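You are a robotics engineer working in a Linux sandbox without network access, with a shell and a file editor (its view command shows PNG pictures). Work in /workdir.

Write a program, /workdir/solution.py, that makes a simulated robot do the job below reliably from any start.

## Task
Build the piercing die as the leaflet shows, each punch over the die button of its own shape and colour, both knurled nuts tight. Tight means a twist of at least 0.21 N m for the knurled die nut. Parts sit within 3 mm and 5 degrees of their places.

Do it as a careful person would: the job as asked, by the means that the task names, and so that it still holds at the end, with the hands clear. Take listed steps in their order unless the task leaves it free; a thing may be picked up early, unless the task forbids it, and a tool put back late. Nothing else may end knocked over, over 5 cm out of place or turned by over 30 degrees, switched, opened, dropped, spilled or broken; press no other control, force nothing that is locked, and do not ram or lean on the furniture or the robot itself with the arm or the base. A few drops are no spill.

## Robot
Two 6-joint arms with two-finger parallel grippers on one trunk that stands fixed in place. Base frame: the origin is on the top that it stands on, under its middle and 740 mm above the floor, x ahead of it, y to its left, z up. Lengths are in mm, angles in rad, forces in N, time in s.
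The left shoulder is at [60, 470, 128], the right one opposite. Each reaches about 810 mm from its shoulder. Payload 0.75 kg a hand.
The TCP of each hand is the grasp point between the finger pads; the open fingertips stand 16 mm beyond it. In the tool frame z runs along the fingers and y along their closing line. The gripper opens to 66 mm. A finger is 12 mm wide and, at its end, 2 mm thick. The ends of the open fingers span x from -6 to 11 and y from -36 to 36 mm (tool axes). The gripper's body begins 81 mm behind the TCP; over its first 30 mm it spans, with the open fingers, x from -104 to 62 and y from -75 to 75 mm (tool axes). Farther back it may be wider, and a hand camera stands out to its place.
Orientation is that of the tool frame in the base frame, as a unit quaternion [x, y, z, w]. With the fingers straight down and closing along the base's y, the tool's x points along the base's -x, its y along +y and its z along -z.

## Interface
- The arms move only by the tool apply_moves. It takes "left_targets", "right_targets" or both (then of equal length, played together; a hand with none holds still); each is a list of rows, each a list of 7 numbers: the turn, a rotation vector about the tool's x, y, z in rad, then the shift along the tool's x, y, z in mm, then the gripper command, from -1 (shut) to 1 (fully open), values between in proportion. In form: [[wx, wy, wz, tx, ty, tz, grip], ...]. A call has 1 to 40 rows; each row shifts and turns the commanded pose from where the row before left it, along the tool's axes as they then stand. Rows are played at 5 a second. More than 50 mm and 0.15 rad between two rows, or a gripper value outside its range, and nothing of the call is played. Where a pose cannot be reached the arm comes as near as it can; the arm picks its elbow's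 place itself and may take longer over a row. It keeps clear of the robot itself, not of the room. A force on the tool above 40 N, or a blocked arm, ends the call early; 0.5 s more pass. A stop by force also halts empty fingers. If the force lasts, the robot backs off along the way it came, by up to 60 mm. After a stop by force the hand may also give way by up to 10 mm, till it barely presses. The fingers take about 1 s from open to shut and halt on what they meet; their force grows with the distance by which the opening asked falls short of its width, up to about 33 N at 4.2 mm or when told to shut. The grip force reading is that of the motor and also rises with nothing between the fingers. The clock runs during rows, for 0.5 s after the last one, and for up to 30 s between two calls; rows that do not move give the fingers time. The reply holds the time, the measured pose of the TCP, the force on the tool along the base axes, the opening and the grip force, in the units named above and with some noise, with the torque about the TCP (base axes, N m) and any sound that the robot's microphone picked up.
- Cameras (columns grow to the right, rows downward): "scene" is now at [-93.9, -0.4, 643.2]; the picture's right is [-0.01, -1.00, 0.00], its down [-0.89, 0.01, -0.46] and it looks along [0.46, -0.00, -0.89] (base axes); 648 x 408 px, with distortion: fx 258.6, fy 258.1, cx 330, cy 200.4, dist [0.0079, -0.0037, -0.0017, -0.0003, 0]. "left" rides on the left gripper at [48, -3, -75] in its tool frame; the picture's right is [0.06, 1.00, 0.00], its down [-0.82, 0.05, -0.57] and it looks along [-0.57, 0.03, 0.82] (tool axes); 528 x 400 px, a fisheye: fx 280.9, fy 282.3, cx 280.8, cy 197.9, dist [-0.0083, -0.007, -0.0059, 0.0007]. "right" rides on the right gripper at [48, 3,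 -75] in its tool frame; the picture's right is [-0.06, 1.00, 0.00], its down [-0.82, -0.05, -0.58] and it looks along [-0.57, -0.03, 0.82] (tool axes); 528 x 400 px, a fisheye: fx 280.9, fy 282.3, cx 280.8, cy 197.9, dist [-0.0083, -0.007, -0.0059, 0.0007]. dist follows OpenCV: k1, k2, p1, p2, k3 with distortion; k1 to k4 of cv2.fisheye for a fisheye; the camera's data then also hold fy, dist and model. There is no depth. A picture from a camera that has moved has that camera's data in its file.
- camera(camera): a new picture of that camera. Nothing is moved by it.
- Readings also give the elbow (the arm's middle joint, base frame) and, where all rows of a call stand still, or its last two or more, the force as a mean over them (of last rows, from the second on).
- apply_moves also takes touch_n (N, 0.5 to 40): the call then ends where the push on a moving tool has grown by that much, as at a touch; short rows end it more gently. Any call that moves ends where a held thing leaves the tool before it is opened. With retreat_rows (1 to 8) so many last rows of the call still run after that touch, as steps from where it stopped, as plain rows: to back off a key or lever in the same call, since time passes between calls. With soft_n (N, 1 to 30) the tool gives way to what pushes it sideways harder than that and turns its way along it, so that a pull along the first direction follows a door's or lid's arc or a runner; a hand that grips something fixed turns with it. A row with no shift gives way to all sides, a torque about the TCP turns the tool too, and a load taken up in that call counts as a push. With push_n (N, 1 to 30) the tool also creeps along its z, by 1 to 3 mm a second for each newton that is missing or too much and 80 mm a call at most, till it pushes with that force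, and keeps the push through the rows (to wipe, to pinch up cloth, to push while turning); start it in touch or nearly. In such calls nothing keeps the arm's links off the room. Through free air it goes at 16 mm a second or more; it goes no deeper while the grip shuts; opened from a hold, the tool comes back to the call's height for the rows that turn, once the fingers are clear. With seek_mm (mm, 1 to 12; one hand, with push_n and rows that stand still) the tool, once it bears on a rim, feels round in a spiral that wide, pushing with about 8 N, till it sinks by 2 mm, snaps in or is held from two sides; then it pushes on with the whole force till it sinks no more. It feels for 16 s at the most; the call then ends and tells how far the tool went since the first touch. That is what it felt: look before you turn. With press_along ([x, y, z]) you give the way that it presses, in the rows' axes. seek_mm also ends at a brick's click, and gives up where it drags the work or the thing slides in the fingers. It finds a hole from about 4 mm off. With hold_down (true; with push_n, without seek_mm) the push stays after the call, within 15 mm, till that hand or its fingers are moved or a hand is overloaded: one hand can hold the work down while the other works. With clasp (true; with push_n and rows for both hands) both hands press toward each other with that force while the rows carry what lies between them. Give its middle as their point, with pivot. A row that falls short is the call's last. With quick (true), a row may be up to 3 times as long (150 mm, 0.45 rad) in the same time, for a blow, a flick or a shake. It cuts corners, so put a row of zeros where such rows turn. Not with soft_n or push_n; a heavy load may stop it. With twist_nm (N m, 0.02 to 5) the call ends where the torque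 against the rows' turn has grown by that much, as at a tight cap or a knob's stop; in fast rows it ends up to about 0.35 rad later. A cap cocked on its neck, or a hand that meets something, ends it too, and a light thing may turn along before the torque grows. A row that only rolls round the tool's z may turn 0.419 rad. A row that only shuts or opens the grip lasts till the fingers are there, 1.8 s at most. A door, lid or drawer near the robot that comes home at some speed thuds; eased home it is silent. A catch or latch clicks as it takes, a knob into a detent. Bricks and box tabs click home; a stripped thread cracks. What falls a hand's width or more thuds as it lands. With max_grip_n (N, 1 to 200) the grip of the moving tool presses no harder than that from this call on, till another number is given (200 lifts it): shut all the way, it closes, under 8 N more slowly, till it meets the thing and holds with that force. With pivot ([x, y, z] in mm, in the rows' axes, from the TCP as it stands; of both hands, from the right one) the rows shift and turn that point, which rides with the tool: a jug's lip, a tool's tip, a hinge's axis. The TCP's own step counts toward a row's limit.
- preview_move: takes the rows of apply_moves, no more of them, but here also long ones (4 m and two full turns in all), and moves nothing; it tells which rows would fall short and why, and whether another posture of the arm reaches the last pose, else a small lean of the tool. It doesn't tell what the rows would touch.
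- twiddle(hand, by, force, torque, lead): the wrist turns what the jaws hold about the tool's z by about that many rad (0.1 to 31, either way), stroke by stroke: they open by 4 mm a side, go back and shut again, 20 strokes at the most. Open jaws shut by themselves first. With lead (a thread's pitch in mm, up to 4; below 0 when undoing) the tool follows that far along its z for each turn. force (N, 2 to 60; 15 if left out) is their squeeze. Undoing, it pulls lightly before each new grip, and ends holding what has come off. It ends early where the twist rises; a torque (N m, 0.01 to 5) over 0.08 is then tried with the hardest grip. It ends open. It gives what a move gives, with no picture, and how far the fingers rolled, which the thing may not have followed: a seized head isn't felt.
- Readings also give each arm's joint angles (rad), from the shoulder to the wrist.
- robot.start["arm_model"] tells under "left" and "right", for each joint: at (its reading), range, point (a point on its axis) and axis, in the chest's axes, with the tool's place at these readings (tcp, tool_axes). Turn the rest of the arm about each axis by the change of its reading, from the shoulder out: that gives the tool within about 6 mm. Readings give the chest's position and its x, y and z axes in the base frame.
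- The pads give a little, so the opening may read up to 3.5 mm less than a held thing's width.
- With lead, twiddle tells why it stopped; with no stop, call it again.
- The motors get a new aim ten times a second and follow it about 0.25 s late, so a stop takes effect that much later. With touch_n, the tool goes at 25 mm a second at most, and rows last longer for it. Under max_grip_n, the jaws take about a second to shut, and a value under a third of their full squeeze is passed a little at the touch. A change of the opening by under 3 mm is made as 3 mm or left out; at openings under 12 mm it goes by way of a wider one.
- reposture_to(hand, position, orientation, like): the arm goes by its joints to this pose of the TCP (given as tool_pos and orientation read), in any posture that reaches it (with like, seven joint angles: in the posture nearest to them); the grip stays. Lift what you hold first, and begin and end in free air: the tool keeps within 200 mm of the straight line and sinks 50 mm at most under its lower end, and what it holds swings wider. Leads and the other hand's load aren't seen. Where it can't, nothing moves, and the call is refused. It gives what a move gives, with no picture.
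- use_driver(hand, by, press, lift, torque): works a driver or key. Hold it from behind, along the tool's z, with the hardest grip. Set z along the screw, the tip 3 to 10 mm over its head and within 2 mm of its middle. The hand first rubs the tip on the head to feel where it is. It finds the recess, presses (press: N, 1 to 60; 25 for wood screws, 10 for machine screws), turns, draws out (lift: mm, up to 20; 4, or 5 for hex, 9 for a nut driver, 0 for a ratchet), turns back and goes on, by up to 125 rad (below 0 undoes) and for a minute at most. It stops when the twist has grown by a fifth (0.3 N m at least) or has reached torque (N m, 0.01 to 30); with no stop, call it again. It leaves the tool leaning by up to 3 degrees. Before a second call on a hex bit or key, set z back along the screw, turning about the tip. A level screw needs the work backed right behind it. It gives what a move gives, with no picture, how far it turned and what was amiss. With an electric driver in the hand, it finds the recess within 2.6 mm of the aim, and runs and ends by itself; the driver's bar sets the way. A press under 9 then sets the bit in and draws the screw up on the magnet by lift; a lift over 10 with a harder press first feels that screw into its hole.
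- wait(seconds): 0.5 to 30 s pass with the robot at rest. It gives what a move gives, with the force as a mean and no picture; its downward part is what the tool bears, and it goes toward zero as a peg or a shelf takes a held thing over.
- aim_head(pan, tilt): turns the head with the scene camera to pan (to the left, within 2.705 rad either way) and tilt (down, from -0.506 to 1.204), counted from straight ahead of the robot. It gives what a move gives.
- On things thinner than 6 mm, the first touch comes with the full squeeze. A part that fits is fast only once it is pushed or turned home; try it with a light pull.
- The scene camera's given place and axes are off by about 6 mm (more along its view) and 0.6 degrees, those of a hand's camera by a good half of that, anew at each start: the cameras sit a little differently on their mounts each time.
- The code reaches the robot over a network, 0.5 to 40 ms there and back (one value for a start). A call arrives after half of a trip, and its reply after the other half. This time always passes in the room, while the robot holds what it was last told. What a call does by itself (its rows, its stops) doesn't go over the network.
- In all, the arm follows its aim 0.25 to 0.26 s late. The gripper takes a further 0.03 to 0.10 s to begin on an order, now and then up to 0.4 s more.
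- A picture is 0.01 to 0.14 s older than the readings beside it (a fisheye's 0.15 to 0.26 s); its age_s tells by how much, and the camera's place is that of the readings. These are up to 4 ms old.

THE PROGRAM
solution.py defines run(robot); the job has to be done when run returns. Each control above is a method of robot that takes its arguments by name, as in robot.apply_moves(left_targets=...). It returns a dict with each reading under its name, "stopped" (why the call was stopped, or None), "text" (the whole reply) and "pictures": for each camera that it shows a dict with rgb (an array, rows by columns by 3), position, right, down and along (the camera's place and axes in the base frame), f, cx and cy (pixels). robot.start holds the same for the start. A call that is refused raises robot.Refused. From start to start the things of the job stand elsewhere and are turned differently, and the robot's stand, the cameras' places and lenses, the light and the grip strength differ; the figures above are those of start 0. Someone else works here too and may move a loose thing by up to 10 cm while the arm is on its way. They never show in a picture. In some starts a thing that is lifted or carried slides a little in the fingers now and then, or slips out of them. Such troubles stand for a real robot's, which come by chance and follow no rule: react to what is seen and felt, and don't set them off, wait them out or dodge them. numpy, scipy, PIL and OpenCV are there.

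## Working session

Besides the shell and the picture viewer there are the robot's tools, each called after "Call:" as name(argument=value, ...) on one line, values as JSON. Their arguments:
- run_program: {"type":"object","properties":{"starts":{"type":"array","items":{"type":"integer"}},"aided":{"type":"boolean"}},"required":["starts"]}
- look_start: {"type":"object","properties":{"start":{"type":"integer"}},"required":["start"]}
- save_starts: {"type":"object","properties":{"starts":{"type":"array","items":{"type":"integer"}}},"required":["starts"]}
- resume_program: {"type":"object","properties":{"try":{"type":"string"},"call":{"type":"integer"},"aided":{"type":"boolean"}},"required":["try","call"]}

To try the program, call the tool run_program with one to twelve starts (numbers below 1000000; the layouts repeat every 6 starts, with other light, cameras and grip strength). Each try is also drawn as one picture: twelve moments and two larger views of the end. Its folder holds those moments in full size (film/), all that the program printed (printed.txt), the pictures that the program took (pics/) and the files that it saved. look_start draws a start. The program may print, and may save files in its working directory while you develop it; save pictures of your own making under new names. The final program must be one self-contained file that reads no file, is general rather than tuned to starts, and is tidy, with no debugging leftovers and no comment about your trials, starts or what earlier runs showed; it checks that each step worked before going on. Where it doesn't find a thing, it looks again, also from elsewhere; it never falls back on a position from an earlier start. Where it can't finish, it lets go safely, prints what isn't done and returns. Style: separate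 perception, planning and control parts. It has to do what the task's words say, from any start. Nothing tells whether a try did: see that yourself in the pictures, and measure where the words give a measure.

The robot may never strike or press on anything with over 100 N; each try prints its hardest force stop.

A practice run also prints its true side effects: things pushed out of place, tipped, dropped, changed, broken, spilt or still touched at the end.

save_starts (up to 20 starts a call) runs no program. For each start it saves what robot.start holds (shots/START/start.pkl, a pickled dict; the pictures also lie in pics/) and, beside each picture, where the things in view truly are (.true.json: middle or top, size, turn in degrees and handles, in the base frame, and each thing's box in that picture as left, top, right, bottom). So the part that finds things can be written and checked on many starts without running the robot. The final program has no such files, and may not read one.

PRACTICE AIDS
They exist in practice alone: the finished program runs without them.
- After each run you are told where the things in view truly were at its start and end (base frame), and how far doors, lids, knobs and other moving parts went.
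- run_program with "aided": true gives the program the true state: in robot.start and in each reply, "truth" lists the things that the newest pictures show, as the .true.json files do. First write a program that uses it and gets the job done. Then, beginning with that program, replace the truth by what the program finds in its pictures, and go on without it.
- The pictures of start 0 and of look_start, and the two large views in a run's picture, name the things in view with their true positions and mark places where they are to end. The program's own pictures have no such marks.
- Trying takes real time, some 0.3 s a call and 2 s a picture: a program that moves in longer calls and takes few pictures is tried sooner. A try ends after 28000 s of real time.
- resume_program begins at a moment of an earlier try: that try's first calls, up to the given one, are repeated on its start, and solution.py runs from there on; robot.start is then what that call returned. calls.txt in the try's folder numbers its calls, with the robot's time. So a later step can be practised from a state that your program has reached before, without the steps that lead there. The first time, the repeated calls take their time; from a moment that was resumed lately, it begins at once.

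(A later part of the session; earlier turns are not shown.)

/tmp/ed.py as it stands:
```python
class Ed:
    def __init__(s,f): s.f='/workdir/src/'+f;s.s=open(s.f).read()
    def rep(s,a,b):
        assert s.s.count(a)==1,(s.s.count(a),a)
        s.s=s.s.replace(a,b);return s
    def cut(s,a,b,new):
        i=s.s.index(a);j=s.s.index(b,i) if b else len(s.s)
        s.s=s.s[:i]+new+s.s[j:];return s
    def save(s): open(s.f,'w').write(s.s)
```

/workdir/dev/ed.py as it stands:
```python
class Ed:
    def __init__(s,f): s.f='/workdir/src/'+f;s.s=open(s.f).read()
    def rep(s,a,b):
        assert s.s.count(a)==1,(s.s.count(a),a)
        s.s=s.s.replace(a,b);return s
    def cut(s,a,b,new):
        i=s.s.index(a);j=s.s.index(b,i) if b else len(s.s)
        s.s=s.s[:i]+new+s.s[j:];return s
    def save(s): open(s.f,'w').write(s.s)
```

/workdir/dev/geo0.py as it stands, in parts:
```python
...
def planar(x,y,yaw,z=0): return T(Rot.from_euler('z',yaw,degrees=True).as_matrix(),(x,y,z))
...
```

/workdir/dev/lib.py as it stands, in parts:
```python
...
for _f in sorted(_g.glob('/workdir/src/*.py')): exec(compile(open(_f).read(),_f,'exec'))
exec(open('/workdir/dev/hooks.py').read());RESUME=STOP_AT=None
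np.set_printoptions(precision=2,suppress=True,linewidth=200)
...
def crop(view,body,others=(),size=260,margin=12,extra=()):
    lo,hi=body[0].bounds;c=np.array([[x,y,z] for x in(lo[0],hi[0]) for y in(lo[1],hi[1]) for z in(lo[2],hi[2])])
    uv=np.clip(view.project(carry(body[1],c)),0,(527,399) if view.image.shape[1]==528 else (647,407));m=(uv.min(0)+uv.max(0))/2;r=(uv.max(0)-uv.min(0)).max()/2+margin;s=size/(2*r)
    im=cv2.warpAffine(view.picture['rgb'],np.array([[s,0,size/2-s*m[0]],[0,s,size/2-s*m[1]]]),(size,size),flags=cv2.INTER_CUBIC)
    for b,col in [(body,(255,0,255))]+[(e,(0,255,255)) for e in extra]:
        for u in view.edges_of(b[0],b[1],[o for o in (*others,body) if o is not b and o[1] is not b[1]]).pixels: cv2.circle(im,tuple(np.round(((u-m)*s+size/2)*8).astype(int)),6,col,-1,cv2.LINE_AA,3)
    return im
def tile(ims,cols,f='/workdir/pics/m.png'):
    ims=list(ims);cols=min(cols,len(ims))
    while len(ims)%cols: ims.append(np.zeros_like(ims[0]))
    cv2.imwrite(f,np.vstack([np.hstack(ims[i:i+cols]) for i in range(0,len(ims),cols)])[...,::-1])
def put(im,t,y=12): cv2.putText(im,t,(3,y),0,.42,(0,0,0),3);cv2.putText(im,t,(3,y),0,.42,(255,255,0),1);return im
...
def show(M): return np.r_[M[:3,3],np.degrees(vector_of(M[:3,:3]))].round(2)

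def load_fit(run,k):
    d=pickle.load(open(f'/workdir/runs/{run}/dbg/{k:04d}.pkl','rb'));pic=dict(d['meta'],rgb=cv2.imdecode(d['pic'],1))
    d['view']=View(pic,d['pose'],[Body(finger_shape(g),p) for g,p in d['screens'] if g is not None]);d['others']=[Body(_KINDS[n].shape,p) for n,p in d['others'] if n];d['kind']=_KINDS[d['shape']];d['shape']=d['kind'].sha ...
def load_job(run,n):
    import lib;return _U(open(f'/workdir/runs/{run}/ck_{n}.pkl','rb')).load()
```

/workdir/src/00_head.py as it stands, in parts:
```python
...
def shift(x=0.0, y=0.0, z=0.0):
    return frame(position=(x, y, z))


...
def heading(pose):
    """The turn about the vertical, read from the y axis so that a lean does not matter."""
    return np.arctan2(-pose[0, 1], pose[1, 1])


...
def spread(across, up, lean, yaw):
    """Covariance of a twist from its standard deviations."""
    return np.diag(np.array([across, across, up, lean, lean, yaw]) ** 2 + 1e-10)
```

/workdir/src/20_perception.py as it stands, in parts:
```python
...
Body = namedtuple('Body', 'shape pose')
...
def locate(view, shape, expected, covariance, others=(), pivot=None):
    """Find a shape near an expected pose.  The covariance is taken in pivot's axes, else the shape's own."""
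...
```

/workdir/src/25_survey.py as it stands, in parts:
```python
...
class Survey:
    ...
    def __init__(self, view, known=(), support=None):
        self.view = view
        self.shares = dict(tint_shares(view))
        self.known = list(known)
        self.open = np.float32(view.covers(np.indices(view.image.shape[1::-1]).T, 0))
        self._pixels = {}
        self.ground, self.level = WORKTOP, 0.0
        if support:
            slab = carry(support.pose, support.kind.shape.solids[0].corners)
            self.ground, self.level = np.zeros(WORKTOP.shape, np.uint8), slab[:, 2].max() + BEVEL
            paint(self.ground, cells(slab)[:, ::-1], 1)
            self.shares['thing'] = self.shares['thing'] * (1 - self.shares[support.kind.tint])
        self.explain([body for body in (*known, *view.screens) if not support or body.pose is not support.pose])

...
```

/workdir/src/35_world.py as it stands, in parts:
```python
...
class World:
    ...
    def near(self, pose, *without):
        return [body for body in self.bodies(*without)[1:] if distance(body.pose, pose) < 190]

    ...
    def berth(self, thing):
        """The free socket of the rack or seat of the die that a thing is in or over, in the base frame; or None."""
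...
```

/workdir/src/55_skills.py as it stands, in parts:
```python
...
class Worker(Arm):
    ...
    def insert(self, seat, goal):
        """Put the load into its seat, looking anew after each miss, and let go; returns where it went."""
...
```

```bash
cd /workdir && python3 - <<'E'
import sys;sys.path.insert(0,'dev')
from ed import Ed
e=Ed('25_survey.py')
e.rep("self.shares['thing'] * (1 - self.shares[support.kind.tint])","self.shares['thing'] * np.maximum(1 - 2 * self.shares[support.kind.tint], 0)")
e.save()
E
(python3 dev/t_search.py 026_start23 165 186 | cut -c1-150) & (for r in 026_start19 026_start21 026_start22 025_start18 025_start20; do echo $r; python3 dev/t_search.py $r | cut -c1-150; done > /tmp/o2.txt); wait; cat /tmp/o2.txt; grep -h " TRUE " runs/026_start{19,21}/log.txt | cut -c1-110
```

```text
1014 170 cross punch hand  1 2s [237. 173.  42.] t88 m0.14 q0.58; [237. 174.  43.] t85 m0.13 q0.55; [225. 188.  57.] t3 m0.13 q0.40;
1017 172 cross punch hand  1 3s [238. 173.  42.] t90 m0.24 q0.69; [238. 173.  41.] t90 m0.24 q0.69; [241. 164.  43.] t84 m0.18 q0.54;
1020 174 cross punch hand  1 1s
1023 176 cross punch hand  1 2s [237. 145.  57.] t3 m0.05 q0.36; [236. 139.  42.] t87 m0.03 q0.27; [242. 136.  43.] t84 m0.03 q0.27;
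1026 178 cross punch hand  1 2s [236. 174.  43.] t88 m0.30 q0.66; [236. 175.  42.] t85 m0.26 q0.59; [234. 179.  42.] t88 m0.16 q0.37;
1029 180 cross punch hand  1 1s [339.  42.  25.] t0 m0.04 q0.23; [345.   9.  25.] t0 m0.04 q0.21; [352. -92.  25.] t0 m0.03 q0.17;
1032 182 cross punch hand  1 2s [ 426. -161.   10.] t85 m0.16 q0.35; [ 426. -159.   10.] t86 m0.16 q0.35; [ 426. -158.   10.] t86 m0.15 q0.35;
1035 184 cross punch hand  1 2s [237. 175.  43.] t88 m0.34 q0.78; [237. 175.  42.] t87 m0.32 q0.75; [241. 169.  44.] t84 m0.26 q0.61;
1040 186 cross punch hand  1 2s [235. 174.  43.] t88 m0.33 q0.75; [235. 174.  43.] t90 m0.32 q0.74; [284. 130.  10.] t86 m0.25 q0.55;
026_start19
287 47 round button scene 0 1s [ 178. -234.   10.] t0 m0.85 q0.90; [ 177. -231.   12.] t90 m0.63 q0.76; [ 177. -231.   12.] t90 m0.61 q0.74;
291 49 round button hand  0 1s [ 177. -234.   10.] t0 m0.50 q0.72; [ 176. -236.   12.] t90 m0.39 q0.64; [ 175. -236.   12.] t90 m0.34 q0.55;
475 74 cross button scene 0 1s [ 225. -265.   12.] t90 m0.77 q0.90; [ 225. -264.   12.] t90 m0.74 q0.87; [ 227. -266.   10.] t0 m0.60 q0.65;
479 76 cross button hand  0 1s [ 224. -264.   12.] t90 m0.77 q0.92; [ 224. -264.   12.] t90 m0.71 q0.85; [ 225. -265.   10.] t0 m0.49 q0.55;
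891 143 punch plate scene 0 1s [210.  37.  23.] t0 m0.41 q0.68; [210.  38.  23.] t0 m0.40 q0.67; [210.  89.  23.] t0 m0.17 q0.44;
896 145 punch plate hand  0 1s [212.  43.  23.] t0 m0.24 q0.33; [210.  37.  23.] t0 m0.21 q0.29; [213. -16.  23.] t0 m0.19 q0.31;
901 147 punch plate hand  0 1s [212.  41.  23.] t0 m0.24 q0.41; [214.  36.  23.] t0 m0.19 q0.32; [211.  94.  23.] t0 m0.12 q0.29;
906 149 punch plate hand  0 1s [211.  39.  23.] t0 m0.30 q0.41; [212.  35.  23.] t0 m0.27 q0.37; [213. -20.  23.] t0 m0.19 q0.34;
909 151 punch plate hand  0 1s [210.  19.  23.] t0 m0.25 q0.33; [210.  19.  23.] t0 m0.24 q0.33; [208.  71.  23.] t0 m0.21 q0.34;
914 153 punch plate hand  0 1s [211.  35.  23.] t0 m0.23 q0.38; [211.  35.  23.] t0 m0.23 q0.38; [206. -24.  23.] t0 m0.14 q0.30;
919 155 punch plate hand  0 1s [211.  16.  23.] t0 m0.10 q0.45; [211.  16.  23.] t0 m0.09 q0.44; [224.  65.  23.] t0 m0.09 q0.24;
940 161 punch plate hand  0 1s [228.  -1.  23.] t0 m0.12 q0.26; [224.   7.  23.] t0 m0.12 q0.25; [246.  56.  23.] t0 m0.11 q0.29;
958 166 punch plate hand  0 1s [225.  29.  23.] t0 m0.14 q0.26; [224.  28.  23.] t0 m0.13 q0.26; [239. -33.  23.] t0 m0.08 q0.25;
979 172 punch plate hand  0 1s [230.  81.  23.] t0 m0.19 q0.38; [231.  84.  23.] t0 m0.18 q0.37; [235. 140.  23.] t0 m0.17 q0.43;
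985 175 punch plate hand  0 1s [244.  27.  23.] t0 m0.17 q0.36; [245.  28.  23.] t0 m0.17 q0.35; [258.  82.  23.] t0 m0.15 q0.42;
988 176 punch plate scene 0 1s [210.  37.  23.] t0 m0.41 q0.68; [210.  38.  23.] t0 m0.41 q0.68; [210.  93.  23.] t0 m0.17 q0.43;
991 178 punch plate hand  0 1s [210.  35.  23.] t0 m0.24 q0.33; [211.  44.  23.] t0 m0.24 q0.33; [213.  -9.  23.] t0 m0.20 q0.32;
994 180 punch plate hand  0 1s [211.  33.  23.] t0 m0.29 q0.42; [211.  31.  23.] t0 m0.29 q0.42; [212. -15.  23.] t0 m0.19 q0.40;
999 182 punch plate hand  0 1s [212.  41.  23.] t0 m0.24 q0.41; [212.  35.  23.] t0 m0.23 q0.39; [211.  94.  23.] t0 m0.13 q0.31;
1004 184 punch plate hand  0 1s [209.  19.  23.] t0 m0.25 q0.33; [209.  19.  23.] t0 m0.24 q0.33; [208.  71.  23.] t0 m0.20 q0.32;
1009 186 punch plate hand  0 1s [211.  33.  23.] t0 m0.24 q0.38; [211.  35.  23.] t0 m0.22 q0.36; [213. -25.  23.] t0 m0.13 q0.28;
1014 188 punch plate hand  0 1s [241.  46.  23.] t0 m0.07 q0.23; [241.  47.  23.] t0 m0.07 q0.22; [210. 106.  23.] t0 m0.06 q0.18;
1017 190 punch plate hand  0 1s [-85.  94.  23.] t0 m0.12 q0.38; [-92.  32.  23.] t0 m0.12 q0.38; [-85.  94.  23.] t0 m0.11 q0.36;
1022 192 punch plate hand  0 1s [344. -23.  23.] t0 m0.06 q0.19; [345. -22.  23.] t0 m0.06 q0.19; [ 346. -106.   23.] t0 m0.05 q0.19;
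1030 195 punch plate hand  0 1s [344. 160.  23.] t0 m0.06 q0.24; [344. 154.  23.] t0 m0.06 q0.23; [301.  70.  23.] t0 m0.03 q0.15;
1035 197 punch plate hand  0 1s [224.   8.  23.] t0 m0.13 q0.29; [224.   8.  23.] t0 m0.13 q0.28; [413.  87.  23.] t0 m0.12 q0.37;
1040 199 punch plate hand  0 1s [256. -20.  23.] t0 m0.12 q0.20; [257. -23.  23.] t0 m0.12 q0.19; [252.  27.  23.] t0 m0.10 q0.23;
1048 202 punch plate hand  0 1s [ 344. -147.   23.] t0 m0.11 q0.19; [ 344. -147.   23.] t0 m0.11 q0.19; [ 346. -209.   23.] t0 m0.08 q0.20;
1053 204 punch plate hand  0 1s [225.  21.  23.] t0 m0.15 q0.28; [229.  25.  23.] t0 m0.12 q0.23; [217.  83.  23.] t0 m0.10 q0.26;
1058 206 punch plate hand  0 1s [253.  77.  23.] t0 m0.22 q0.42; [253.  77.  23.] t0 m0.21 q0.41; [249. 132.  23.] t0 m0.20 q0.36;
1063 208 punch plate hand  0 1s [344. 311.  23.] t0 m0.11 q0.18; [344. 315.  23.] t0 m0.10 q0.18; [286. 306.  23.] t0 m0.06 q0.10;
1066 210 punch plate hand  0 1s [254. -59.  23.] t0 m0.11 q0.23; [247.   3.  23.] t0 m0.09 q0.23; [248.   3.  23.] t0 m0.09 q0.22;
1071 212 punch plate hand  0 1s [416. 348.  23.] t0 m0.07 q0.35; [417. 348.  23.] t0 m0.07 q0.34;
1074 214 punch plate hand  0 1s [220.  53.  23.] t0 m0.19 q0.38; [236. 113.  23.] t0 m0.19 q0.41; [234. 114.  23.] t0 m0.18 q0.40;
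1077 216 punch plate hand  0 1s [ 265. -233.   23.] t0 m0.04 q0.08; [ 271. -234.   23.] t0 m0.04 q0.07; [ 219. -224.   23.] t0 m0.02 q0.04;
1080 218 punch plate hand  0 1s [254.  27.  23.] t0 m0.17 q0.34; [246.  28.  23.] t0 m0.17 q0.34; [262.  84.  23.] t0 m0.17 q0.41;
1088 219 punch plate scene 0 1s [210.  37.  23.] t0 m0.41 q0.68; [210.  37.  23.] t0 m0.40 q0.66; [210.  87.  23.] t0 m0.18 q0.45;
1091 221 punch plate hand  0 1s [211.  36.  23.] t0 m0.26 q0.36; [211.  43.  23.] t0 m0.24 q0.33; [213. -16.  23.] t0 m0.19 q0.31;
1096 223 punch plate hand  0 1s [212.  36.  23.] t0 m0.23 q0.40; [211.  37.  23.] t0 m0.23 q0.39; [213.  90.  23.] t0 m0.11 q0.30;
1101 225 punch plate hand  0 1s [211.  34.  23.] t0 m0.28 q0.39; [211.  37.  23.] t0 m0.25 q0.35; [213. -14.  23.] t0 m0.21 q0.40;
1104 227 punch plate hand  0 1s [210.  18.  23.] t0 m0.24 q0.32; [210.  18.  23.] t0 m0.23 q0.30; [208.  70.  23.] t0 m0.21 q0.33;
1109 229 punch plate hand  0 1s [211.  39.  23.] t0 m0.23 q0.38; [211.  33.  23.] t0 m0.23 q0.37; [206. -24.  23.] t0 m0.15 q0.31;
1114 231 punch plate hand  0 1s [225.  66.  23.] t0 m0.08 q0.24; [225.  66.  23.] t0 m0.08 q0.24; [208. 116.  23.] t0 m0.06 q0.20;
1135 237 punch plate hand  0 1s [226.   9.  23.] t0 m0.13 q0.29; [224.   8.  23.] t0 m0.12 q0.26; [250.  55.  23.] t0 m0.10 q0.26;
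1153 242 punch plate hand  0 1s [228.  28.  23.] t0 m0.12 q0.24; [230.  30.  23.] t0 m0.11 q0.22; [238. -34.  23.] t0 m0.08 q0.25;
1166 246 punch plate hand  0 1s [253. -71.  23.] t0 m0.11 q0.23; [254. -71.  23.] t0 m0.11 q0.22; [251.  -1.  23.] t0 m0.10 q0.25;
1174 249 punch plate hand  0 1s [222.  56.  23.] t0 m0.20 q0.40; [221.  56.  23.] t0 m0.20 q0.40; [234. 110.  23.] t0 m0.17 q0.39;
1180 252 punch plate hand  0 1s [253.  29.  23.] t0 m0.17 q0.35; [251.  27.  23.] t0 m0.17 q0.35; [254.  92.  23.] t0 m0.16 q0.41;
1183 253 punch plate scene 0 1s [210.  38.  23.] t0 m0.41 q0.68; [210.  38.  23.] t0 m0.41 q0.67; [210.  88.  23.] t0 m0.18 q0.46;
1186 255 punch plate hand  0 1s [212.  35.  23.] t0 m0.25 q0.35; [215.  44.  23.] t0 m0.24 q0.34; [213. -12.  23.] t0 m0.19 q0.32;
1189 257 punch plate hand  0 1s [211.  34.  23.] t0 m0.31 q0.44; [211.  38.  23.] t0 m0.30 q0.42; [212. -16.  23.] t0 m0.19 q0.39;
1194 259 punch plate hand  0 1s [211.  40.  23.] t0 m0.23 q0.40; [212.  41.  23.] t0 m0.23 q0.39; [211.  94.  23.] t0 m0.12 q0.30;
1199 261 punch plate hand  0 1s [210.  18.  23.] t0 m0.23 q0.32; [208.  66.  23.] t0 m0.21 q0.35; [208.  66.  23.] t0 m0.20 q0.34;
1204 263 punch plate hand  0 1s [211.  33.  23.] t0 m0.23 q0.38; [211.  35.  23.] t0 m0.23 q0.37; [206. -24.  23.] t0 m0.13 q0.28;
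1209 265 punch plate hand  0 1s [224.  70.  23.] t0 m0.08 q0.23; [225.  68.  23.] t0 m0.07 q0.22; [209. 115.  23.] t0 m0.07 q0.20;
1212 267 punch plate hand  0 1s [-85.  94.  23.] t0 m0.11 q0.36; [-88.  43.  23.] t0 m0.11 q0.36; [-85.  94.  23.] t0 m0.11 q0.35;
1217 269 punch plate hand  0 1s [346. -27.  23.] t0 m0.07 q0.22; [344. -24.  23.] t0 m0.07 q0.21; [ 346. -110.   23.] t0 m0.05 q0.20;
1225 272 punch plate hand  0 1s [345. 158.  23.] t0 m0.04 q0.22; [345. 158.  23.] t0 m0.04 q0.21;
1230 274 punch plate hand  0 1s [223.   5.  23.] t0 m0.12 q0.27; [414.  84.  23.] t0 m0.12 q0.36; [413.  88.  23.] t0 m0.11 q0.35;
1235 276 punch plate hand  0 1s [248.  25.  23.] t0 m0.14 q0.34; [256. -19.  23.] t0 m0.12 q0.19; [256. -19.  23.] t0 m0.11 q0.19;
1243 279 punch plate hand  0 1s [ 344. -152.   23.] t0 m0.11 q0.19; [ 344. -152.   23.] t0 m0.11 q0.19; [ 344. -207.   23.] t0 m0.10 q0.21;
1248 281 punch plate hand  0 1s [228.  29.  23.] t0 m0.13 q0.26; [226.  25.  23.] t0 m0.12 q0.24; [239. -33.  23.] t0 m0.08 q0.25;
1253 283 punch plate hand  0 1s [253. 134.  23.] t0 m0.20 q0.35; [253. 133.  23.] t0 m0.20 q0.35; [254.  56.  23.] t0 m0.19 q0.36;
1258 285 punch plate hand  0 1s [344. 313.  23.] t0 m0.11 q0.19; [344. 310.  23.] t0 m0.11 q0.18; [285. 307.  23.] t0 m0.06 q0.11;
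1261 287 punch plate hand  0 1s [254. -57.  23.] t0 m0.11 q0.22; [248.   2.  23.] t0 m0.10 q0.23; [250.   3.  23.] t0 m0.10 q0.23;
1266 289 punch plate hand  0 1s [411. 343.  23.] t0 m0.08 q0.36; [411. 343.  23.] t0 m0.08 q0.35;
1269 291 punch plate hand  0 1s [234. 115.  23.] t0 m0.18 q0.41; [233. 115.  23.] t0 m0.17 q0.41; [221.  54.  23.] t0 m0.17 q0.34;
1272 293 punch plate hand  0 1s [ 266. -181.   23.] t0 m0.04 q0.07; [ 264. -243.   23.] t0 m0.04 q0.09; [ 264. -241.   23.] t0 m0.04 q0.09;
1275 295 punch plate hand  0 1s [255.  29.  23.] t0 m0.17 q0.35; [256.  30.  23.] t0 m0.17 q0.34; [263.  81.  23.] t0 m0.16 q0.41;
1283 296 punch plate scene 0 1s [210.  37.  23.] t0 m0.41 q0.68; [210.  37.  23.] t0 m0.40 q0.67; [209.  89.  23.] t0 m0.18 q0.45;
1286 298 punch plate hand  0 1s [211.  41.  23.] t0 m0.27 q0.38; [211.  42.  23.] t0 m0.24 q0.34; [213. -16.  23.] t0 m0.21 q0.34;
1291 300 punch plate hand  0 1s [211.  36.  23.] t0 m0.23 q0.40; [211.  40.  23.] t0 m0.23 q0.40; [211.  94.  23.] t0 m0.12 q0.30;
1296 302 punch plate hand  0 1s [211.  35.  23.] t0 m0.29 q0.40; [211.  34.  23.] t0 m0.26 q0.37; [210.  84.  23.] t0 m0.15 q0.27;
1299 304 punch plate hand  0 1s [209.  18.  23.] t0 m0.25 q0.33; [209.  18.  23.] t0 m0.25 q0.33; [208.  65.  23.] t0 m0.21 q0.33;
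1304 306 punch plate hand  0 1s [212.  40.  23.] t0 m0.23 q0.40; [212.  36.  23.] t0 m0.22 q0.38; [214. -25.  23.] t0 m0.12 q0.27;
1309 308 punch plate hand  0 1s [224.  66.  23.] t0 m0.09 q0.26; [224.  69.  23.] t0 m0.08 q0.25; [205. 123.  23.] t0 m0.07 q0.23;
1330 314 punch plate hand  0 1s [228.  -1.  23.] t0 m0.13 q0.28; [226.  -7.  23.] t0 m0.12 q0.26; [237.  48.  23.] t0 m0.12 q0.31;
1348 319 punch plate hand  0 1s [224.  28.  23.] t0 m0.15 q0.29; [228.  29.  23.] t0 m0.13 q0.24; [233. -33.  23.] t0 m0.09 q0.27;
1361 323 punch plate hand  0 1s [255. -72.  23.] t0 m0.11 q0.23; [255. -72.  23.] t0 m0.11 q0.22; [247.   2.  23.] t0 m0.10 q0.24;
1369 326 punch plate hand  0 1s [221.  48.  23.] t0 m0.19 q0.38; [221.  55.  23.] t0 m0.18 q0.36; [232. 112.  23.] t0 m0.16 q0.37;
1378 329 punch plate scene 0 1s [210.  38.  23.] t0 m0.41 q0.69; [210.  38.  23.] t0 m0.41 q0.68; [210.  89.  23.] t0 m0.18 q0.46;
1381 331 punch plate hand  0 1s [211.  36.  23.] t0 m0.27 q0.37; [211.  36.  23.] t0 m0.27 q0.37; [212. -14.  23.] t0 m0.20 q0.32;
1384 333 punch plate hand  0 1s [211.  34.  23.] t0 m0.31 q0.44; [211.  38.  23.] t0 m0.30 q0.43; [212. -14.  23.] t0 m0.18 q0.38;
1389 335 punch plate hand  0 1s [211.  36.  23.] t0 m0.23 q0.40; [211.  37.  23.] t0 m0.23 q0.40; [206. -22.  23.] t0 m0.12 q0.28;
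1394 337 punch plate hand  0 1s [209.  19.  23.] t0 m0.24 q0.33; [209.  19.  23.] t0 m0.24 q0.32; [208.  66.  23.] t0 m0.21 q0.34;
1399 339 punch plate hand  0 1s [211.  33.  23.] t0 m0.24 q0.40; [211.  34.  23.] t0 m0.24 q0.39; [213. -26.  23.] t0 m0.14 q0.28;
1404 341 punch plate hand  0 1s [224.  65.  23.] t0 m0.08 q0.24; [224.  70.  23.] t0 m0.08 q0.24; [208. 119.  23.] t0 m0.07 q0.20;
1407 343 punch plate hand  0 1s [-88.  33.  23.] t0 m0.11 q0.35; [-89.  33.  23.] t0 m0.11 q0.35; [-84.  94.  23.] t0 m0.11 q0.35;
1412 345 punch plate hand  0 1s [346. -28.  23.] t0 m0.06 q0.21; [344. -30.  23.] t0 m0.06 q0.21; [ 346. -108.   23.] t0 m0.05 q0.19;
1420 348 punch plate hand  0 1s [345. 156.  23.] t0 m0.04 q0.23; [343. 151.  23.] t0 m0.04 q0.23;
1425 350 punch plate hand  0 1s [224.   7.  23.] t0 m0.12 q0.27; [224.   8.  23.] t0 m0.12 q0.27; [410.  87.  23.] t0 m0.12 q0.35;
1430 352 punch plate hand  0 1s [255. -21.  23.] t0 m0.12 q0.20; [255. -21.  23.] t0 m0.11 q0.19; [247.  37.  23.] t0 m0.10 q0.25;
1438 355 punch plate hand  0 1s [ 344. -151.   23.] t0 m0.12 q0.20; [ 344. -154.   23.] t0 m0.11 q0.18; [344. -97.  23.] t0 m0.10 q0.21;
1443 357 punch plate hand  0 1s [229.  30.  23.] t0 m0.11 q0.21; [230.  30.  23.] t0 m0.11 q0.20; [233. -33.  23.] t0 m0.09 q0.27;
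1448 359 punch plate hand  0 1s [253.  77.  23.] t0 m0.19 q0.38; [251. 131.  23.] t0 m0.19 q0.35; [250. 132.  23.] t0 m0.19 q0.35;
1456 362 punch plate hand  0 1s [260. -61.  23.] t0 m0.10 q0.20; [251.  64.  23.] t0 m0.10 q0.24; [257.  -0.  23.] t0 m0.10 q0.22;
1461 364 punch plate hand  0 1s [412. 347.  23.] t0 m0.10 q0.34; [412. 347.  23.] t0 m0.10 q0.33; [414. 403.  23.] t0 m0.09 q0.44;
1464 366 punch plate hand  0 1s [220.  51.  23.] t0 m0.19 q0.37; [220.  50.  23.] t0 m0.19 q0.37; [231. 110.  23.] t0 m0.17 q0.39;
1467 368 punch plate hand  0 1s [ 344. -267.   23.] t0 m0.04 q0.22; [ 344. -261.   23.] t0 m0.04 q0.22; [ 344. -214.   23.] t0 m0.03 q0.20;
1470 370 punch plate hand  0 1s [267.  82.  23.] t0 m0.18 q0.42; [249.  25.  23.] t0 m0.18 q0.36; [255.  92.  23.] t0 m0.18 q0.42;
1478 371 punch plate scene 0 1s [210.  37.  23.] t0 m0.41 q0.69; [210.  38.  23.] t0 m0.40 q0.67; [209.  90.  23.] t0 m0.17 q0.44;
1481 373 punch plate hand  0 1s [211.  34.  23.] t0 m0.27 q0.37; [211.  41.  23.] t0 m0.25 q0.35; [212. -13.  23.] t0 m0.20 q0.32;
1486 375 punch plate hand  0 1s [211.  36.  23.] t0 m0.24 q0.44; [211.  36.  23.] t0 m0.24 q0.42; [212.  94.  23.] t0 m0.11 q0.31;
1491 377 punch plate hand  0 1s [211.  38.  23.] t0 m0.30 q0.43; [211.  33.  23.] t0 m0.28 q0.40; [213. -14.  23.] t0 m0.18 q0.36;
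1494 379 punch plate hand  0 1s [210.  18.  23.] t0 m0.24 q0.31; [208.  70.  23.] t0 m0.21 q0.34; [208.  70.  23.] t0 m0.21 q0.33;
1499 381 punch plate hand  0 1s [211.  33.  23.] t0 m0.23 q0.39; [213.  33.  23.] t0 m0.19 q0.32; [213. -25.  23.] t0 m0.13 q0.29;
1504 383 punch plate hand  0 1s [223.  70.  23.] t0 m0.08 q0.23; [225.  68.  23.] t0 m0.07 q0.22; [204. 118.  23.] t0 m0.07 q0.22;
< truncated lines 118-134 >
... q0.10;
1638 432 punch plate hand  0 1s [224.  27.  23.] t0 m0.14 q0.28; [228.  29.  23.] t0 m0.14 q0.27; [237. -33.  23.] t0 m0.09 q0.28;
1643 434 punch plate hand  0 1s [249. 133.  23.] t0 m0.21 q0.37; [249. 133.  23.] t0 m0.21 q0.36; [254.  56.  23.] t0 m0.17 q0.33;
1651 437 punch plate hand  0 1s [256. -56.  23.] t0 m0.11 q0.22; [252.   7.  23.] t0 m0.10 q0.23; [253.   6.  23.] t0 m0.10 q0.22;
1656 439 punch plate hand  0 1s [416. 353.  23.] t0 m0.09 q0.32; [416. 352.  23.] t0 m0.08 q0.31; [397. 297.  23.] t0 m0.07 q0.35;
1659 441 punch plate hand  0 1s [227.  70.  23.] t0 m0.19 q0.38; [235.  70.  23.] t0 m0.18 q0.36; [233. 128.  23.] t0 m0.18 q0.43;
1662 443 punch plate hand  0 1s [ 344. -271.   23.] t0 m0.03 q0.20; [ 345. -268.   23.] t0 m0.03 q0.18;
1665 445 punch plate hand  0 1s [253.  27.  23.] t0 m0.17 q0.35; [255.  90.  23.] t0 m0.17 q0.42; [255.  90.  23.] t0 m0.17 q0.42;
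1673 446 punch plate scene 0 1s [210.  37.  23.] t0 m0.41 q0.68; [210.  38.  23.] t0 m0.40 q0.68; [210.  88.  23.] t0 m0.18 q0.45;
1676 448 punch plate hand  0 1s [211.  36.  23.] t0 m0.27 q0.38; [211.  37.  23.] t0 m0.25 q0.35; [212. -13.  23.] t0 m0.21 q0.34;
1681 450 punch plate hand  0 1s [211.  36.  23.] t0 m0.23 q0.40; [211.  36.  23.] t0 m0.23 q0.40; [212.  90.  23.] t0 m0.12 q0.31;
1686 452 punch plate hand  0 1s [211.  38.  23.] t0 m0.31 q0.43; [211.  33.  23.] t0 m0.29 q0.40; [213. -15.  23.] t0 m0.20 q0.40;
1689 454 punch plate hand  0 1s [210.  18.  23.] t0 m0.24 q0.33; [208.  70.  23.] t0 m0.21 q0.35; [208.  70.  23.] t0 m0.20 q0.33;
1694 456 punch plate hand  0 1s [211.  35.  23.] t0 m0.23 q0.38; [212.  33.  23.] t0 m0.22 q0.37; [213. -26.  23.] t0 m0.12 q0.26;
1699 458 punch plate hand  0 1s [211.  19.  23.] t0 m0.09 q0.42; [211.  20.  23.] t0 m0.08 q0.41; [224.  69.  23.] t0 m0.08 q0.24;
1720 464 punch plate hand  0 1s [223.   8.  23.] t0 m0.12 q0.29; [224.   9.  23.] t0 m0.12 q0.29; [412.  87.  23.] t0 m0.12 q0.37;
1738 469 punch plate hand  0 1s [228.  34.  23.] t0 m0.12 q0.24; [228.  34.  23.] t0 m0.11 q0.23; [238. -33.  23.] t0 m0.08 q0.25;
1759 475 punch plate hand  0 1s [228.  71.  23.] t0 m0.19 q0.37; [228.  72.  23.] t0 m0.19 q0.37; [233. 129.  23.] t0 m0.16 q0.41;
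1765 478 punch plate hand  0 1s [247.  25.  23.] t0 m0.17 q0.37; [253.  89.  23.] t0 m0.16 q0.40; [253.  89.  23.] t0 m0.16 q0.40;
1768 479 punch plate scene 0 1s [210.  37.  23.] t0 m0.41 q0.68; [210.  38.  23.] t0 m0.40 q0.67; [210.  89.  23.] t0 m0.17 q0.45;
1771 481 punch plate hand  0 1s [211.  36.  23.] t0 m0.27 q0.37; [211.  38.  23.] t0 m0.25 q0.35; [212. -17.  23.] t0 m0.20 q0.33;
1774 483 punch plate hand  0 1s [211.  38.  23.] t0 m0.30 q0.44; [211.  38.  23.] t0 m0.29 q0.42; [209.  95.  23.] t0 m0.15 q0.28;
1779 485 punch plate hand  0 1s [211.  35.  23.] t0 m0.23 q0.41; [211.  36.  23.] t0 m0.23 q0.40; [211.  94.  23.] t0 m0.13 q0.33;
1784 487 punch plate hand  0 1s [209.  19.  23.] t0 m0.25 q0.33; [210.  16.  23.] t0 m0.23 q0.31; [208.  67.  23.] t0 m0.21 q0.34;
1789 489 punch plate hand  0 1s [211.  33.  23.] t0 m0.24 q0.40; [211.  33.  23.] t0 m0.24 q0.40; [213. -25.  23.] t0 m0.13 q0.29;
1794 491 punch plate hand  0 1s [224.  73.  23.] t0 m0.09 q0.25; [224.  68.  23.] t0 m0.08 q0.23; [204. 117.  23.] t0 m0.07 q0.22;
1797 493 punch plate hand  0 1s [-92.  31.  23.] t0 m0.11 q0.36; [-89.  32.  23.] t0 m0.11 q0.35; [224. -24.  23.] t0 m0.11 q0.24;
1802 495 punch plate hand  0 1s [346. -32.  23.] t0 m0.07 q0.22; [345. -24.  23.] t0 m0.06 q0.20; [ 346. -112.   23.] t0 m0.05 q0.19;
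1810 498 punch plate hand  0 1s [345. 153.  23.] t0 m0.04 q0.24; [345. 160.  23.] t0 m0.04 q0.23;
1815 500 punch plate hand  0 1s [224.   6.  23.] t0 m0.13 q0.28; [223.   6.  23.] t0 m0.12 q0.27; [409.  86.  23.] t0 m0.12 q0.35;
1820 502 punch plate hand  0 1s [256. -21.  23.] t0 m0.12 q0.19; [255. -21.  23.] t0 m0.11 q0.19; [250.  35.  23.] t0 m0.09 q0.21;
1828 505 punch plate hand  0 1s [ 344. -158.   23.] t0 m0.12 q0.21; [ 344. -158.   23.] t0 m0.12 q0.20; [273. -39.  23.] t0 m0.04 q0.09;
1833 507 punch plate hand  0 1s [224.  28.  23.] t0 m0.15 q0.28; [228.  29.  23.] t0 m0.14 q0.26; [231. -33.  23.] t0 m0.09 q0.27;
1838 509 punch plate hand  0 1s [253.  78.  23.] t0 m0.22 q0.44; [253.  78.  23.] t0 m0.22 q0.44; [249. 132.  23.] t0 m0.19 q0.34;
1846 512 punch plate hand  0 1s [252. -76.  23.] t0 m0.11 q0.21; [257.  -0.  23.] t0 m0.10 q0.23; [257.  -0.  23.] t0 m0.10 q0.23;
1851 514 punch plate hand  0 1s [416. 354.  23.] t0 m0.08 q0.31; [415. 353.  23.] t0 m0.08 q0.31; [401. 298.  23.] t0 m0.06 q0.36;
1854 516 punch plate hand  0 1s [229.  82.  23.] t0 m0.19 q0.37; [229.  82.  23.] t0 m0.19 q0.37; [234. 140.  23.] t0 m0.16 q0.41;
1857 518 punch plate hand  0 1s [ 344. -270.   23.] t0 m0.03 q0.20; [ 345. -268.   23.] t0 m0.03 q0.17;
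1860 520 punch plate hand  0 1s [249.  35.  23.] t0 m0.19 q0.39; [251.  29.  23.] t0 m0.17 q0.35; [262.  84.  23.] t0 m0.16 q0.41;
1868 521 punch plate scene 0 1s [210.  37.  23.] t0 m0.41 q0.69; [210.  38.  23.] t0 m0.40 q0.68; [209.  89.  23.] t0 m0.17 q0.44;
1871 523 punch plate hand  0 1s [211.  35.  23.] t0 m0.27 q0.38; [211.  38.  23.] t0 m0.25 q0.35; [212. -14.  23.] t0 m0.21 q0.35;
1876 525 punch plate hand  0 1s [212.  40.  23.] t0 m0.23 q0.41; [211.  37.  23.] t0 m0.22 q0.38; [212.  94.  23.] t0 m0.12 q0.31;
1881 527 punch plate hand  0 1s [211.  38.  23.] t0 m0.30 q0.42; [211.  38.  23.] t0 m0.26 q0.37; [210.  95.  23.] t0 m0.16 q0.29;
1884 529 punch plate hand  0 1s [208.  66.  23.] t0 m0.21 q0.34; [218.  18.  23.] t0 m0.20 q0.27; [208.  65.  23.] t0 m0.20 q0.33;
1889 531 punch plate hand  0 1s [211.  33.  23.] t0 m0.23 q0.39; [211.  33.  23.] t0 m0.23 q0.38; [206. -23.  23.] t0 m0.13 q0.28;
1894 533 punch plate hand  0 1s [224.  68.  23.] t0 m0.08 q0.25; [225.  68.  23.] t0 m0.07 q0.22; [208. 117.  23.] t0 m0.07 q0.21;
1915 539 punch plate hand  0 1s [224.   8.  23.] t0 m0.15 q0.31; [224.   9.  23.] t0 m0.13 q0.28; [411.  85.  23.] t0 m0.12 q0.37;
1933 544 punch plate hand  0 1s [226.  27.  23.] t0 m0.15 q0.28; [226.  27.  23.] t0 m0.14 q0.28; [220.  80.  23.] t0 m0.09 q0.24;
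1946 548 punch plate hand  0 1s [248.   8.  23.] t0 m0.11 q0.25; [252.   6.  23.] t0 m0.10 q0.22; [252. -74.  23.] t0 m0.10 q0.20;
1954 551 punch plate hand  0 1s [222.  77.  23.] t0 m0.19 q0.39; [228.  75.  23.] t0 m0.18 q0.37; [234. 133.  23.] t0 m0.16 q0.42;
1963 554 punch plate scene 0 1s [210.  38.  23.] t0 m0.41 q0.68; [210.  38.  23.] t0 m0.40 q0.68; [210.  89.  23.] t0 m0.17 q0.44;
1966 556 punch plate hand  0 1s [211.  35.  23.] t0 m0.28 q0.40; [211.  35.  23.] t0 m0.27 q0.38; [212. -16.  23.] t0 m0.21 q0.35;
1969 558 punch plate hand  0 1s [211.  38.  23.] t0 m0.30 q0.44; [211.  38.  23.] t0 m0.28 q0.41; [209.  95.  23.] t0 m0.16 q0.29;
1974 560 punch plate hand  0 1s [212.  40.  23.] t0 m0.24 q0.42; [211.  40.  23.] t0 m0.24 q0.40; [209.  87.  23.] t0 m0.13 q0.32;
1979 562 punch plate hand  0 1s [209.  39.  23.] t0 m0.28 q0.38; [209.  39.  23.] t0 m0.26 q0.36; [210. -13.  23.] t0 m0.19 q0.30;
1984 564 punch plate hand  0 1s [212.  33.  23.] t0 m0.20 q0.34; [208.  32.  23.] t0 m0.16 q0.26; [206. -25.  23.] t0 m0.13 q0.28;
1989 566 punch plate hand  0 1s [224.  70.  23.] t0 m0.08 q0.25; [224.  66.  23.] t0 m0.08 q0.23; [210. 114.  23.] t0 m0.07 q0.20;
1992 568 punch plate hand  0 1s [-89.  32.  23.] t0 m0.11 q0.35; [-85.  94.  23.] t0 m0.11 q0.35; [-85.  94.  23.] t0 m0.10 q0.34;
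1997 570 punch plate hand  0 1s [344. -23.  23.] t0 m0.08 q0.21; [345. -27.  23.] t0 m0.07 q0.19; [294. -19.  23.] t0 m0.05 q0.15;
2005 573 punch plate hand  0 1s [356. 158.  23.] t0 m0.02 q0.16; [356. 155.  23.] t0 m0.02 q0.15;
2010 575 punch plate hand  0 1s [225.   7.  23.] t0 m0.13 q0.29; [228.  -0.  23.] t0 m0.12 q0.27; [410.  87.  23.] t0 m0.11 q0.34;
2015 577 punch plate hand  0 1s [255. -15.  23.] t0 m0.13 q0.21; [255. -15.  23.] t0 m0.12 q0.20; [256.  34.  23.] t0 m0.08 q0.19;
2023 580 punch plate hand  0 1s [ 344. -147.   23.] t0 m0.11 q0.21; [ 344. -150.   23.] t0 m0.11 q0.20; [ 344. -204.   23.] t0 m0.09 q0.22;
2028 582 punch plate hand  0 1s [226.  29.  23.] t0 m0.14 q0.28; [225.  29.  23.] t0 m0.14 q0.27; [237. -33.  23.] t0 m0.09 q0.27;
2033 584 punch plate hand  0 1s [253.  77.  23.] t0 m0.21 q0.42; [253.  77.  23.] t0 m0.21 q0.41; [249. 133.  23.] t0 m0.20 q0.36;
2038 586 punch plate hand  0 1s [343. 319.  23.] t0 m0.11 q0.18; [344. 314.  23.] t0 m0.11 q0.18; [287. 308.  23.] t0 m0.05 q0.10;
2041 588 punch plate hand  0 1s [247.  10.  23.] t0 m0.12 q0.28; [259. -63.  23.] t0 m0.10 q0.21; [257. -61.  23.] t0 m0.10 q0.21;
2046 590 punch plate hand  0 1s [409. 348.  23.] t0 m0.07 q0.30; [416. 403.  23.] t0 m0.07 q0.44; [416. 404.  23.] t0 m0.07 q0.43;
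2049 592 punch plate hand  0 1s [222.  58.  23.] t0 m0.19 q0.37; [224.  58.  23.] t0 m0.19 q0.37; [233. 114.  23.] t0 m0.19 q0.42;
2055 595 punch plate hand  0 1s [248.  35.  23.] t0 m0.19 q0.39; [247.  33.  23.] t0 m0.16 q0.34; [255.  92.  23.] t0 m0.16 q0.40;
026_start21
255 47 round button scene 2 1s [ 64. 164.  10.] t0 m0.95 q0.97; [ 64. 165.  12.] t90 m0.71 q0.85; [ 64. 165.  12.] t90 m0.68 q0.82;
259 49 round button hand  2 1s [ 66. 160.  10.] t0 m0.52 q0.83; [ 66. 163.  12.] t90 m0.33 q0.61; [ 66. 163.  12.] t90 m0.31 q0.57;
379 65 diamond button scene 1 1s [174. 218.  10.] t0 m0.54 q0.90; [171. 218.  12.] t90 m0.41 q0.71; [171. 218.  12.] t90 m0.41 q0.71;
383 67 diamond button hand  1 1s [173. 213.  10.] t0 m0.40 q0.83; [170. 214.  12.] t90 m0.27 q0.63; [170. 214.  12.] t90 m0.23 q0.55;
484 81 cross button scene 1 1s [156. 363.  10.] t0 m0.85 q0.88; [156. 359.  12.] t90 m0.60 q0.71; [156. 359.  12.] t90 m0.57 q0.68;
488 83 cross button hand  1 1s [155. 353.  10.] t0 m0.65 q0.69; [152. 353.  12.] t90 m0.51 q0.61; [152. 358.  12.] t90 m0.48 q0.58;
743 127 spring scene 1 1s [79. 87. 23.] t0 m0.71 q0.89; [92. 91. 14.] t90 m0.41 q0.64; [92. 91. 14.] t90 m0.40 q0.63;
747 129 spring hand  1 1s [80. 85. 23.] t0 m0.74 q0.79; [88. 74. 14.] t90 m0.33 q0.48; [88. 75. 13.] t90 m0.33 q0.48;
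941 167 round punch scene 1 1s [237. 142.   9.] t84 m0.40 q0.69; [239. 144.   9.] t84 m0.40 q0.68; [225. 154.  25.] t0 m0.27 q0.54;
946 169 round punch hand  1 2s [238. 141.   9.] t84 m0.46 q0.85; [236. 144.   9.] t84 m0.29 q0.53; [235. 138.  25.] t0 m0.21 q0.36;
1063 191 diamond punch hand  1 1s [233. 198.  30.] t0 m0.49 q0.81; [230. 203.  57.] t7 m0.19 q0.55; [224. 202.  41.] t81 m0.06 q0.34;
026_start22
559 84 stripper scene 0 1s [ 16. 287.   5.] t0 m0.79 q0.94; [ 16. 287.   5.] t0 m0.67 q0.79; [ 30. 319.   5.] t0 m0.27 q0.69;
563 86 stripper hand  0 1s [ 18. 282.   5.] t0 m0.28 q0.79; [ 18. 282.   5.] t0 m0.25 q0.71; [  5. 249.   5.] t0 m0.11 q0.53;
660 104 spring scene 0 1s [  6. 168.  14.] t90 m0.65 q0.86; [  6. 168.  14.] t90 m0.61 q0.81; [  0. 158.  23.] t0 m0.51 q0.72;
664 106 spring hand  0 1s [  8. 167.  14.] t90 m0.50 q0.70; [  8. 166.  14.] t90 m0.50 q0.69; [ -0. 165.  23.] t0 m0.33 q0.50;
694 111 spring scene 1 1s [-31. 174.  14.] t90 m0.64 q0.83; [-31. 174.  14.] t90 m0.63 q0.82; [128. 225.  13.] t90 m0.61 q0.86;
698 113 spring hand  1 1s [-28. 172.  13.] t90 m0.44 q0.61; [-28. 172.  13.] t90 m0.43 q0.58; [-33. 185.  23.] t0 m0.32 q0.46;
702 114 spring scene 1 1s [-31. 174.  14.] t90 m0.64 q0.84; [-31. 174.  14.] t90 m0.63 q0.82; [128. 225.  13.] t90 m0.61 q0.85;
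705 116 spring hand  1 1s [-29. 173.  14.] t90 m0.62 q0.80; [-28. 172.  14.] t90 m0.54 q0.69; [127. 222.  13.] t90 m0.49 q0.69;
1062 174 punch plate scene 0 1s [165.  54. 119.] t0 m0.45 q0.75; [408. 291.  23.] t0 m0.22 q0.58; [408. 291.  23.] t0 m0.21 q0.56;
1067 176 punch plate hand  0 1s [166.  54. 117.] t0 m0.49 q0.81; [397. 207.  23.] t0 m0.28 q0.55; [397. 207.  23.] t0 m0.27 q0.53;
1410 246 top shoe scene 0 1s [ 240. -269.   16.] t0 m0.76 q0.85; [ 229. -216.   16.] t0 m0.22 q0.35; [ 252. -325.   16.] t0 m0.18 q0.29;
1415 248 top shoe hand  0 1s [ 237. -263.   16.] t0 m0.51 q0.74; [ 227. -218.   16.] t0 m0.09 q0.24; [ 251. -326.   16.] t0 m0.08 q0.18;
1469 256 top shoe scene 0 1s [240.   4.  16.] t0 m0.46 q0.89; [239. -49.  16.] t0 m0.13 q0.33; [ 232. -102.   16.] t0 m0.07 q0.25;
1473 258 top shoe hand  0 1s [238.   5.  16.] t0 m0.47 q0.75; [238. -49.  16.] t0 m0.10 q0.21; [238.  67.  16.] t0 m0.08 q0.21;
1481 259 top shoe scene 0 1s [240.   4.  16.] t0 m0.46 q0.89; [239. -63.  16.] t0 m0.16 q0.40; [ 232. -102.   16.] t0 m0.07 q0.25;
1484 261 top shoe hand  0 1s [238.   5.  16.] t0 m0.45 q0.73; [238. -49.  16.] t0 m0.10 q0.22; [238.  68.  16.] t0 m0.08 q0.22;
1492 262 top shoe scene 0 1s [240.   4.  16.] t0 m0.46 q0.89; [239. -63.  16.] t0 m0.15 q0.39; [ 233. -102.   16.] t0 m0.07 q0.25;
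1495 264 top shoe hand  0 1s [238.   4.  16.] t0 m0.46 q0.74; [238. -49.  16.] t0 m0.10 q0.21; [238.  59.  16.] t0 m0.07 q0.20;
1503 265 top shoe scene 0 1s [240.   4.  16.] t0 m0.46 q0.89; [239. -49.  16.] t0 m0.13 q0.33; [ 232. -102.   16.] t0 m0.07 q0.26;
1506 267 top shoe hand  0 1s [238.   5.  16.] t0 m0.46 q0.74; [238. -47.  16.] t0 m0.09 q0.21; [238.  67.  16.] t0 m0.08 q0.20;
1514 268 top shoe scene 0 1s [240.   4.  16.] t0 m0.46 q0.89; [239. -49.  16.] t0 m0.13 q0.32; [ 233. -102.   16.] t0 m0.08 q0.27;
1517 270 top shoe hand  0 1s [238.   4.  16.] t0 m0.46 q0.74; [238. -41.  16.] t0 m0.11 q0.23; [238.  67.  16.] t0 m0.08 q0.21;
025_start18
492 75 stripper scene 0 1s [ 287. -167.    5.] t0 m0.78 q0.88; [ 287. -167.    5.] t0 m0.67 q0.76; [ 288. -201.    5.] t0 m0.25 q0.48;
496 77 stripper hand  0 1s [ 287. -167.    5.] t0 m0.78 q0.85; [ 287. -167.    5.] t0 m0.59 q0.64; [ 286. -133.    5.] t0 m0.23 q0.40;
025_start20
966 153 round punch hand  1 1s [221. 312.  42.] t83 m0.05 q0.40; [227. 354.  58.] t1 m0.05 q0.30; [366.  82.  25.] t0 m0.05 q0.25;
286 TRUE [([179.0, -222.0, 10.0], 59.0, 0)] die [138.3  38.7  -0.    0.    0.   90. ]
474 TRUE [([226.0, -253.0, 12.0], 178.0, 90)] die [138.3  38.7  -0.    0.    0.   90. ]
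890 TRUE [([227.0, 49.0, 13.0], 92.0, 115)] die [138.3  38.7  -0.    0.    0.   90. ]
1087 TRUE [([227.0, 49.0, 13.0], 92.0, 115)] die [138.3  38.7  -0.    0.    0.   90. ]
1282 TRUE [([227.0, 49.0, 13.0], 92.0, 115)] die [138.3  38.7  -0.    0.    0.   90. ]
1477 TRUE [([227.0, 49.0, 13.0], 92.0, 115)] die [138.3  38.7  -0.    0.    0.   90. ]
1672 TRUE [([227.0, 49.0, 13.0], 92.0, 115)] die [138.3  38.7  -0.    0.    0.   90. ]
1867 TRUE [([227.0, 49.0, 13.0], 92.0, 115)] die [138.3  38.7  -0.    0.    0.   90. ]
254 TRUE [([62.0, 156.0, 10.0], -94.0, 0)] die [163.9   4.5   0.    0.   -0.  -89.7]
378 TRUE [([170.0, 208.0, 10.0], -110.0, 0)] die [163.9   4.5   0.    0.   -0.  -89.7]
483 TRUE [([153.0, 349.0, 10.0], -84.0, 0)] die [163.9   4.5   0.    0.   -0.  -89.7]
742 TRUE [([160.0, 84.0, 45.0], -74.0, 0), ([77.0, 81.0, 23.0], -91.0, 0)] die [163.9   4.5   0.    0.   -0.  
940 TRUE [([235.0, 136.0, 9.0], -147.0, 84)] die [163.9   4.5   0.    0.   -0.  -89.7]
1057 TRUE [([230.0, 193.0, 30.0], -77.0, 0)] die [163.9   4.5   0.    0.   -0.  -89.7]
```

```bash
cd /workdir && cat > /tmp/v.py <<'E'
import sys;sys.path.insert(0,'/workdir/dev')
from lib import *
job=load_job('025_start20',957);W=job.world;t=[t for t in W.things if t.lost][0];print(show(t.pose))
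d=load_fit('025_start20',153);view=d['view'];berth=W.berth(t);shape=t.kind.shape
place=planar(*berth.place[:2,3],heading(t.pose),berth.place[2,3]);ims=[]
for h,dd in [(0,.3),*((h,3) for h in np.arange(4,berth.entry+8,8))]:
    f=locate(view,shape,shift(z=h)@place,spread(berth.doubt,dd,.02,.03),W.near(place));print(h,round(f.quality,2),f.count,show(f.pose))
    ims.append(put(crop(view,Body(shape,f.pose),W.near(place),260,25),f'{h} {f.quality:.2f}'))
tile(ims,5)
E
python3 /tmp/v.py
```

```text
[233.09 246.99  17.07  -0.08  -0.04  89.42]
0 0.49 97 [233.93 246.33   4.97  -0.15  -0.06  89.42]
4.0 0.51 97 [233.1  247.73   9.33  -0.17   0.1   89.42]
12.0 0.52 98 [232.02 248.83  14.58  -0.25   0.15  89.42]
20.0 0.43 98 [230.27 248.91  22.25  -0.36   0.14  89.42]
28.0 0.38 108 [229.35 250.15  29.86  -0.82  -0.12  89.42]
```

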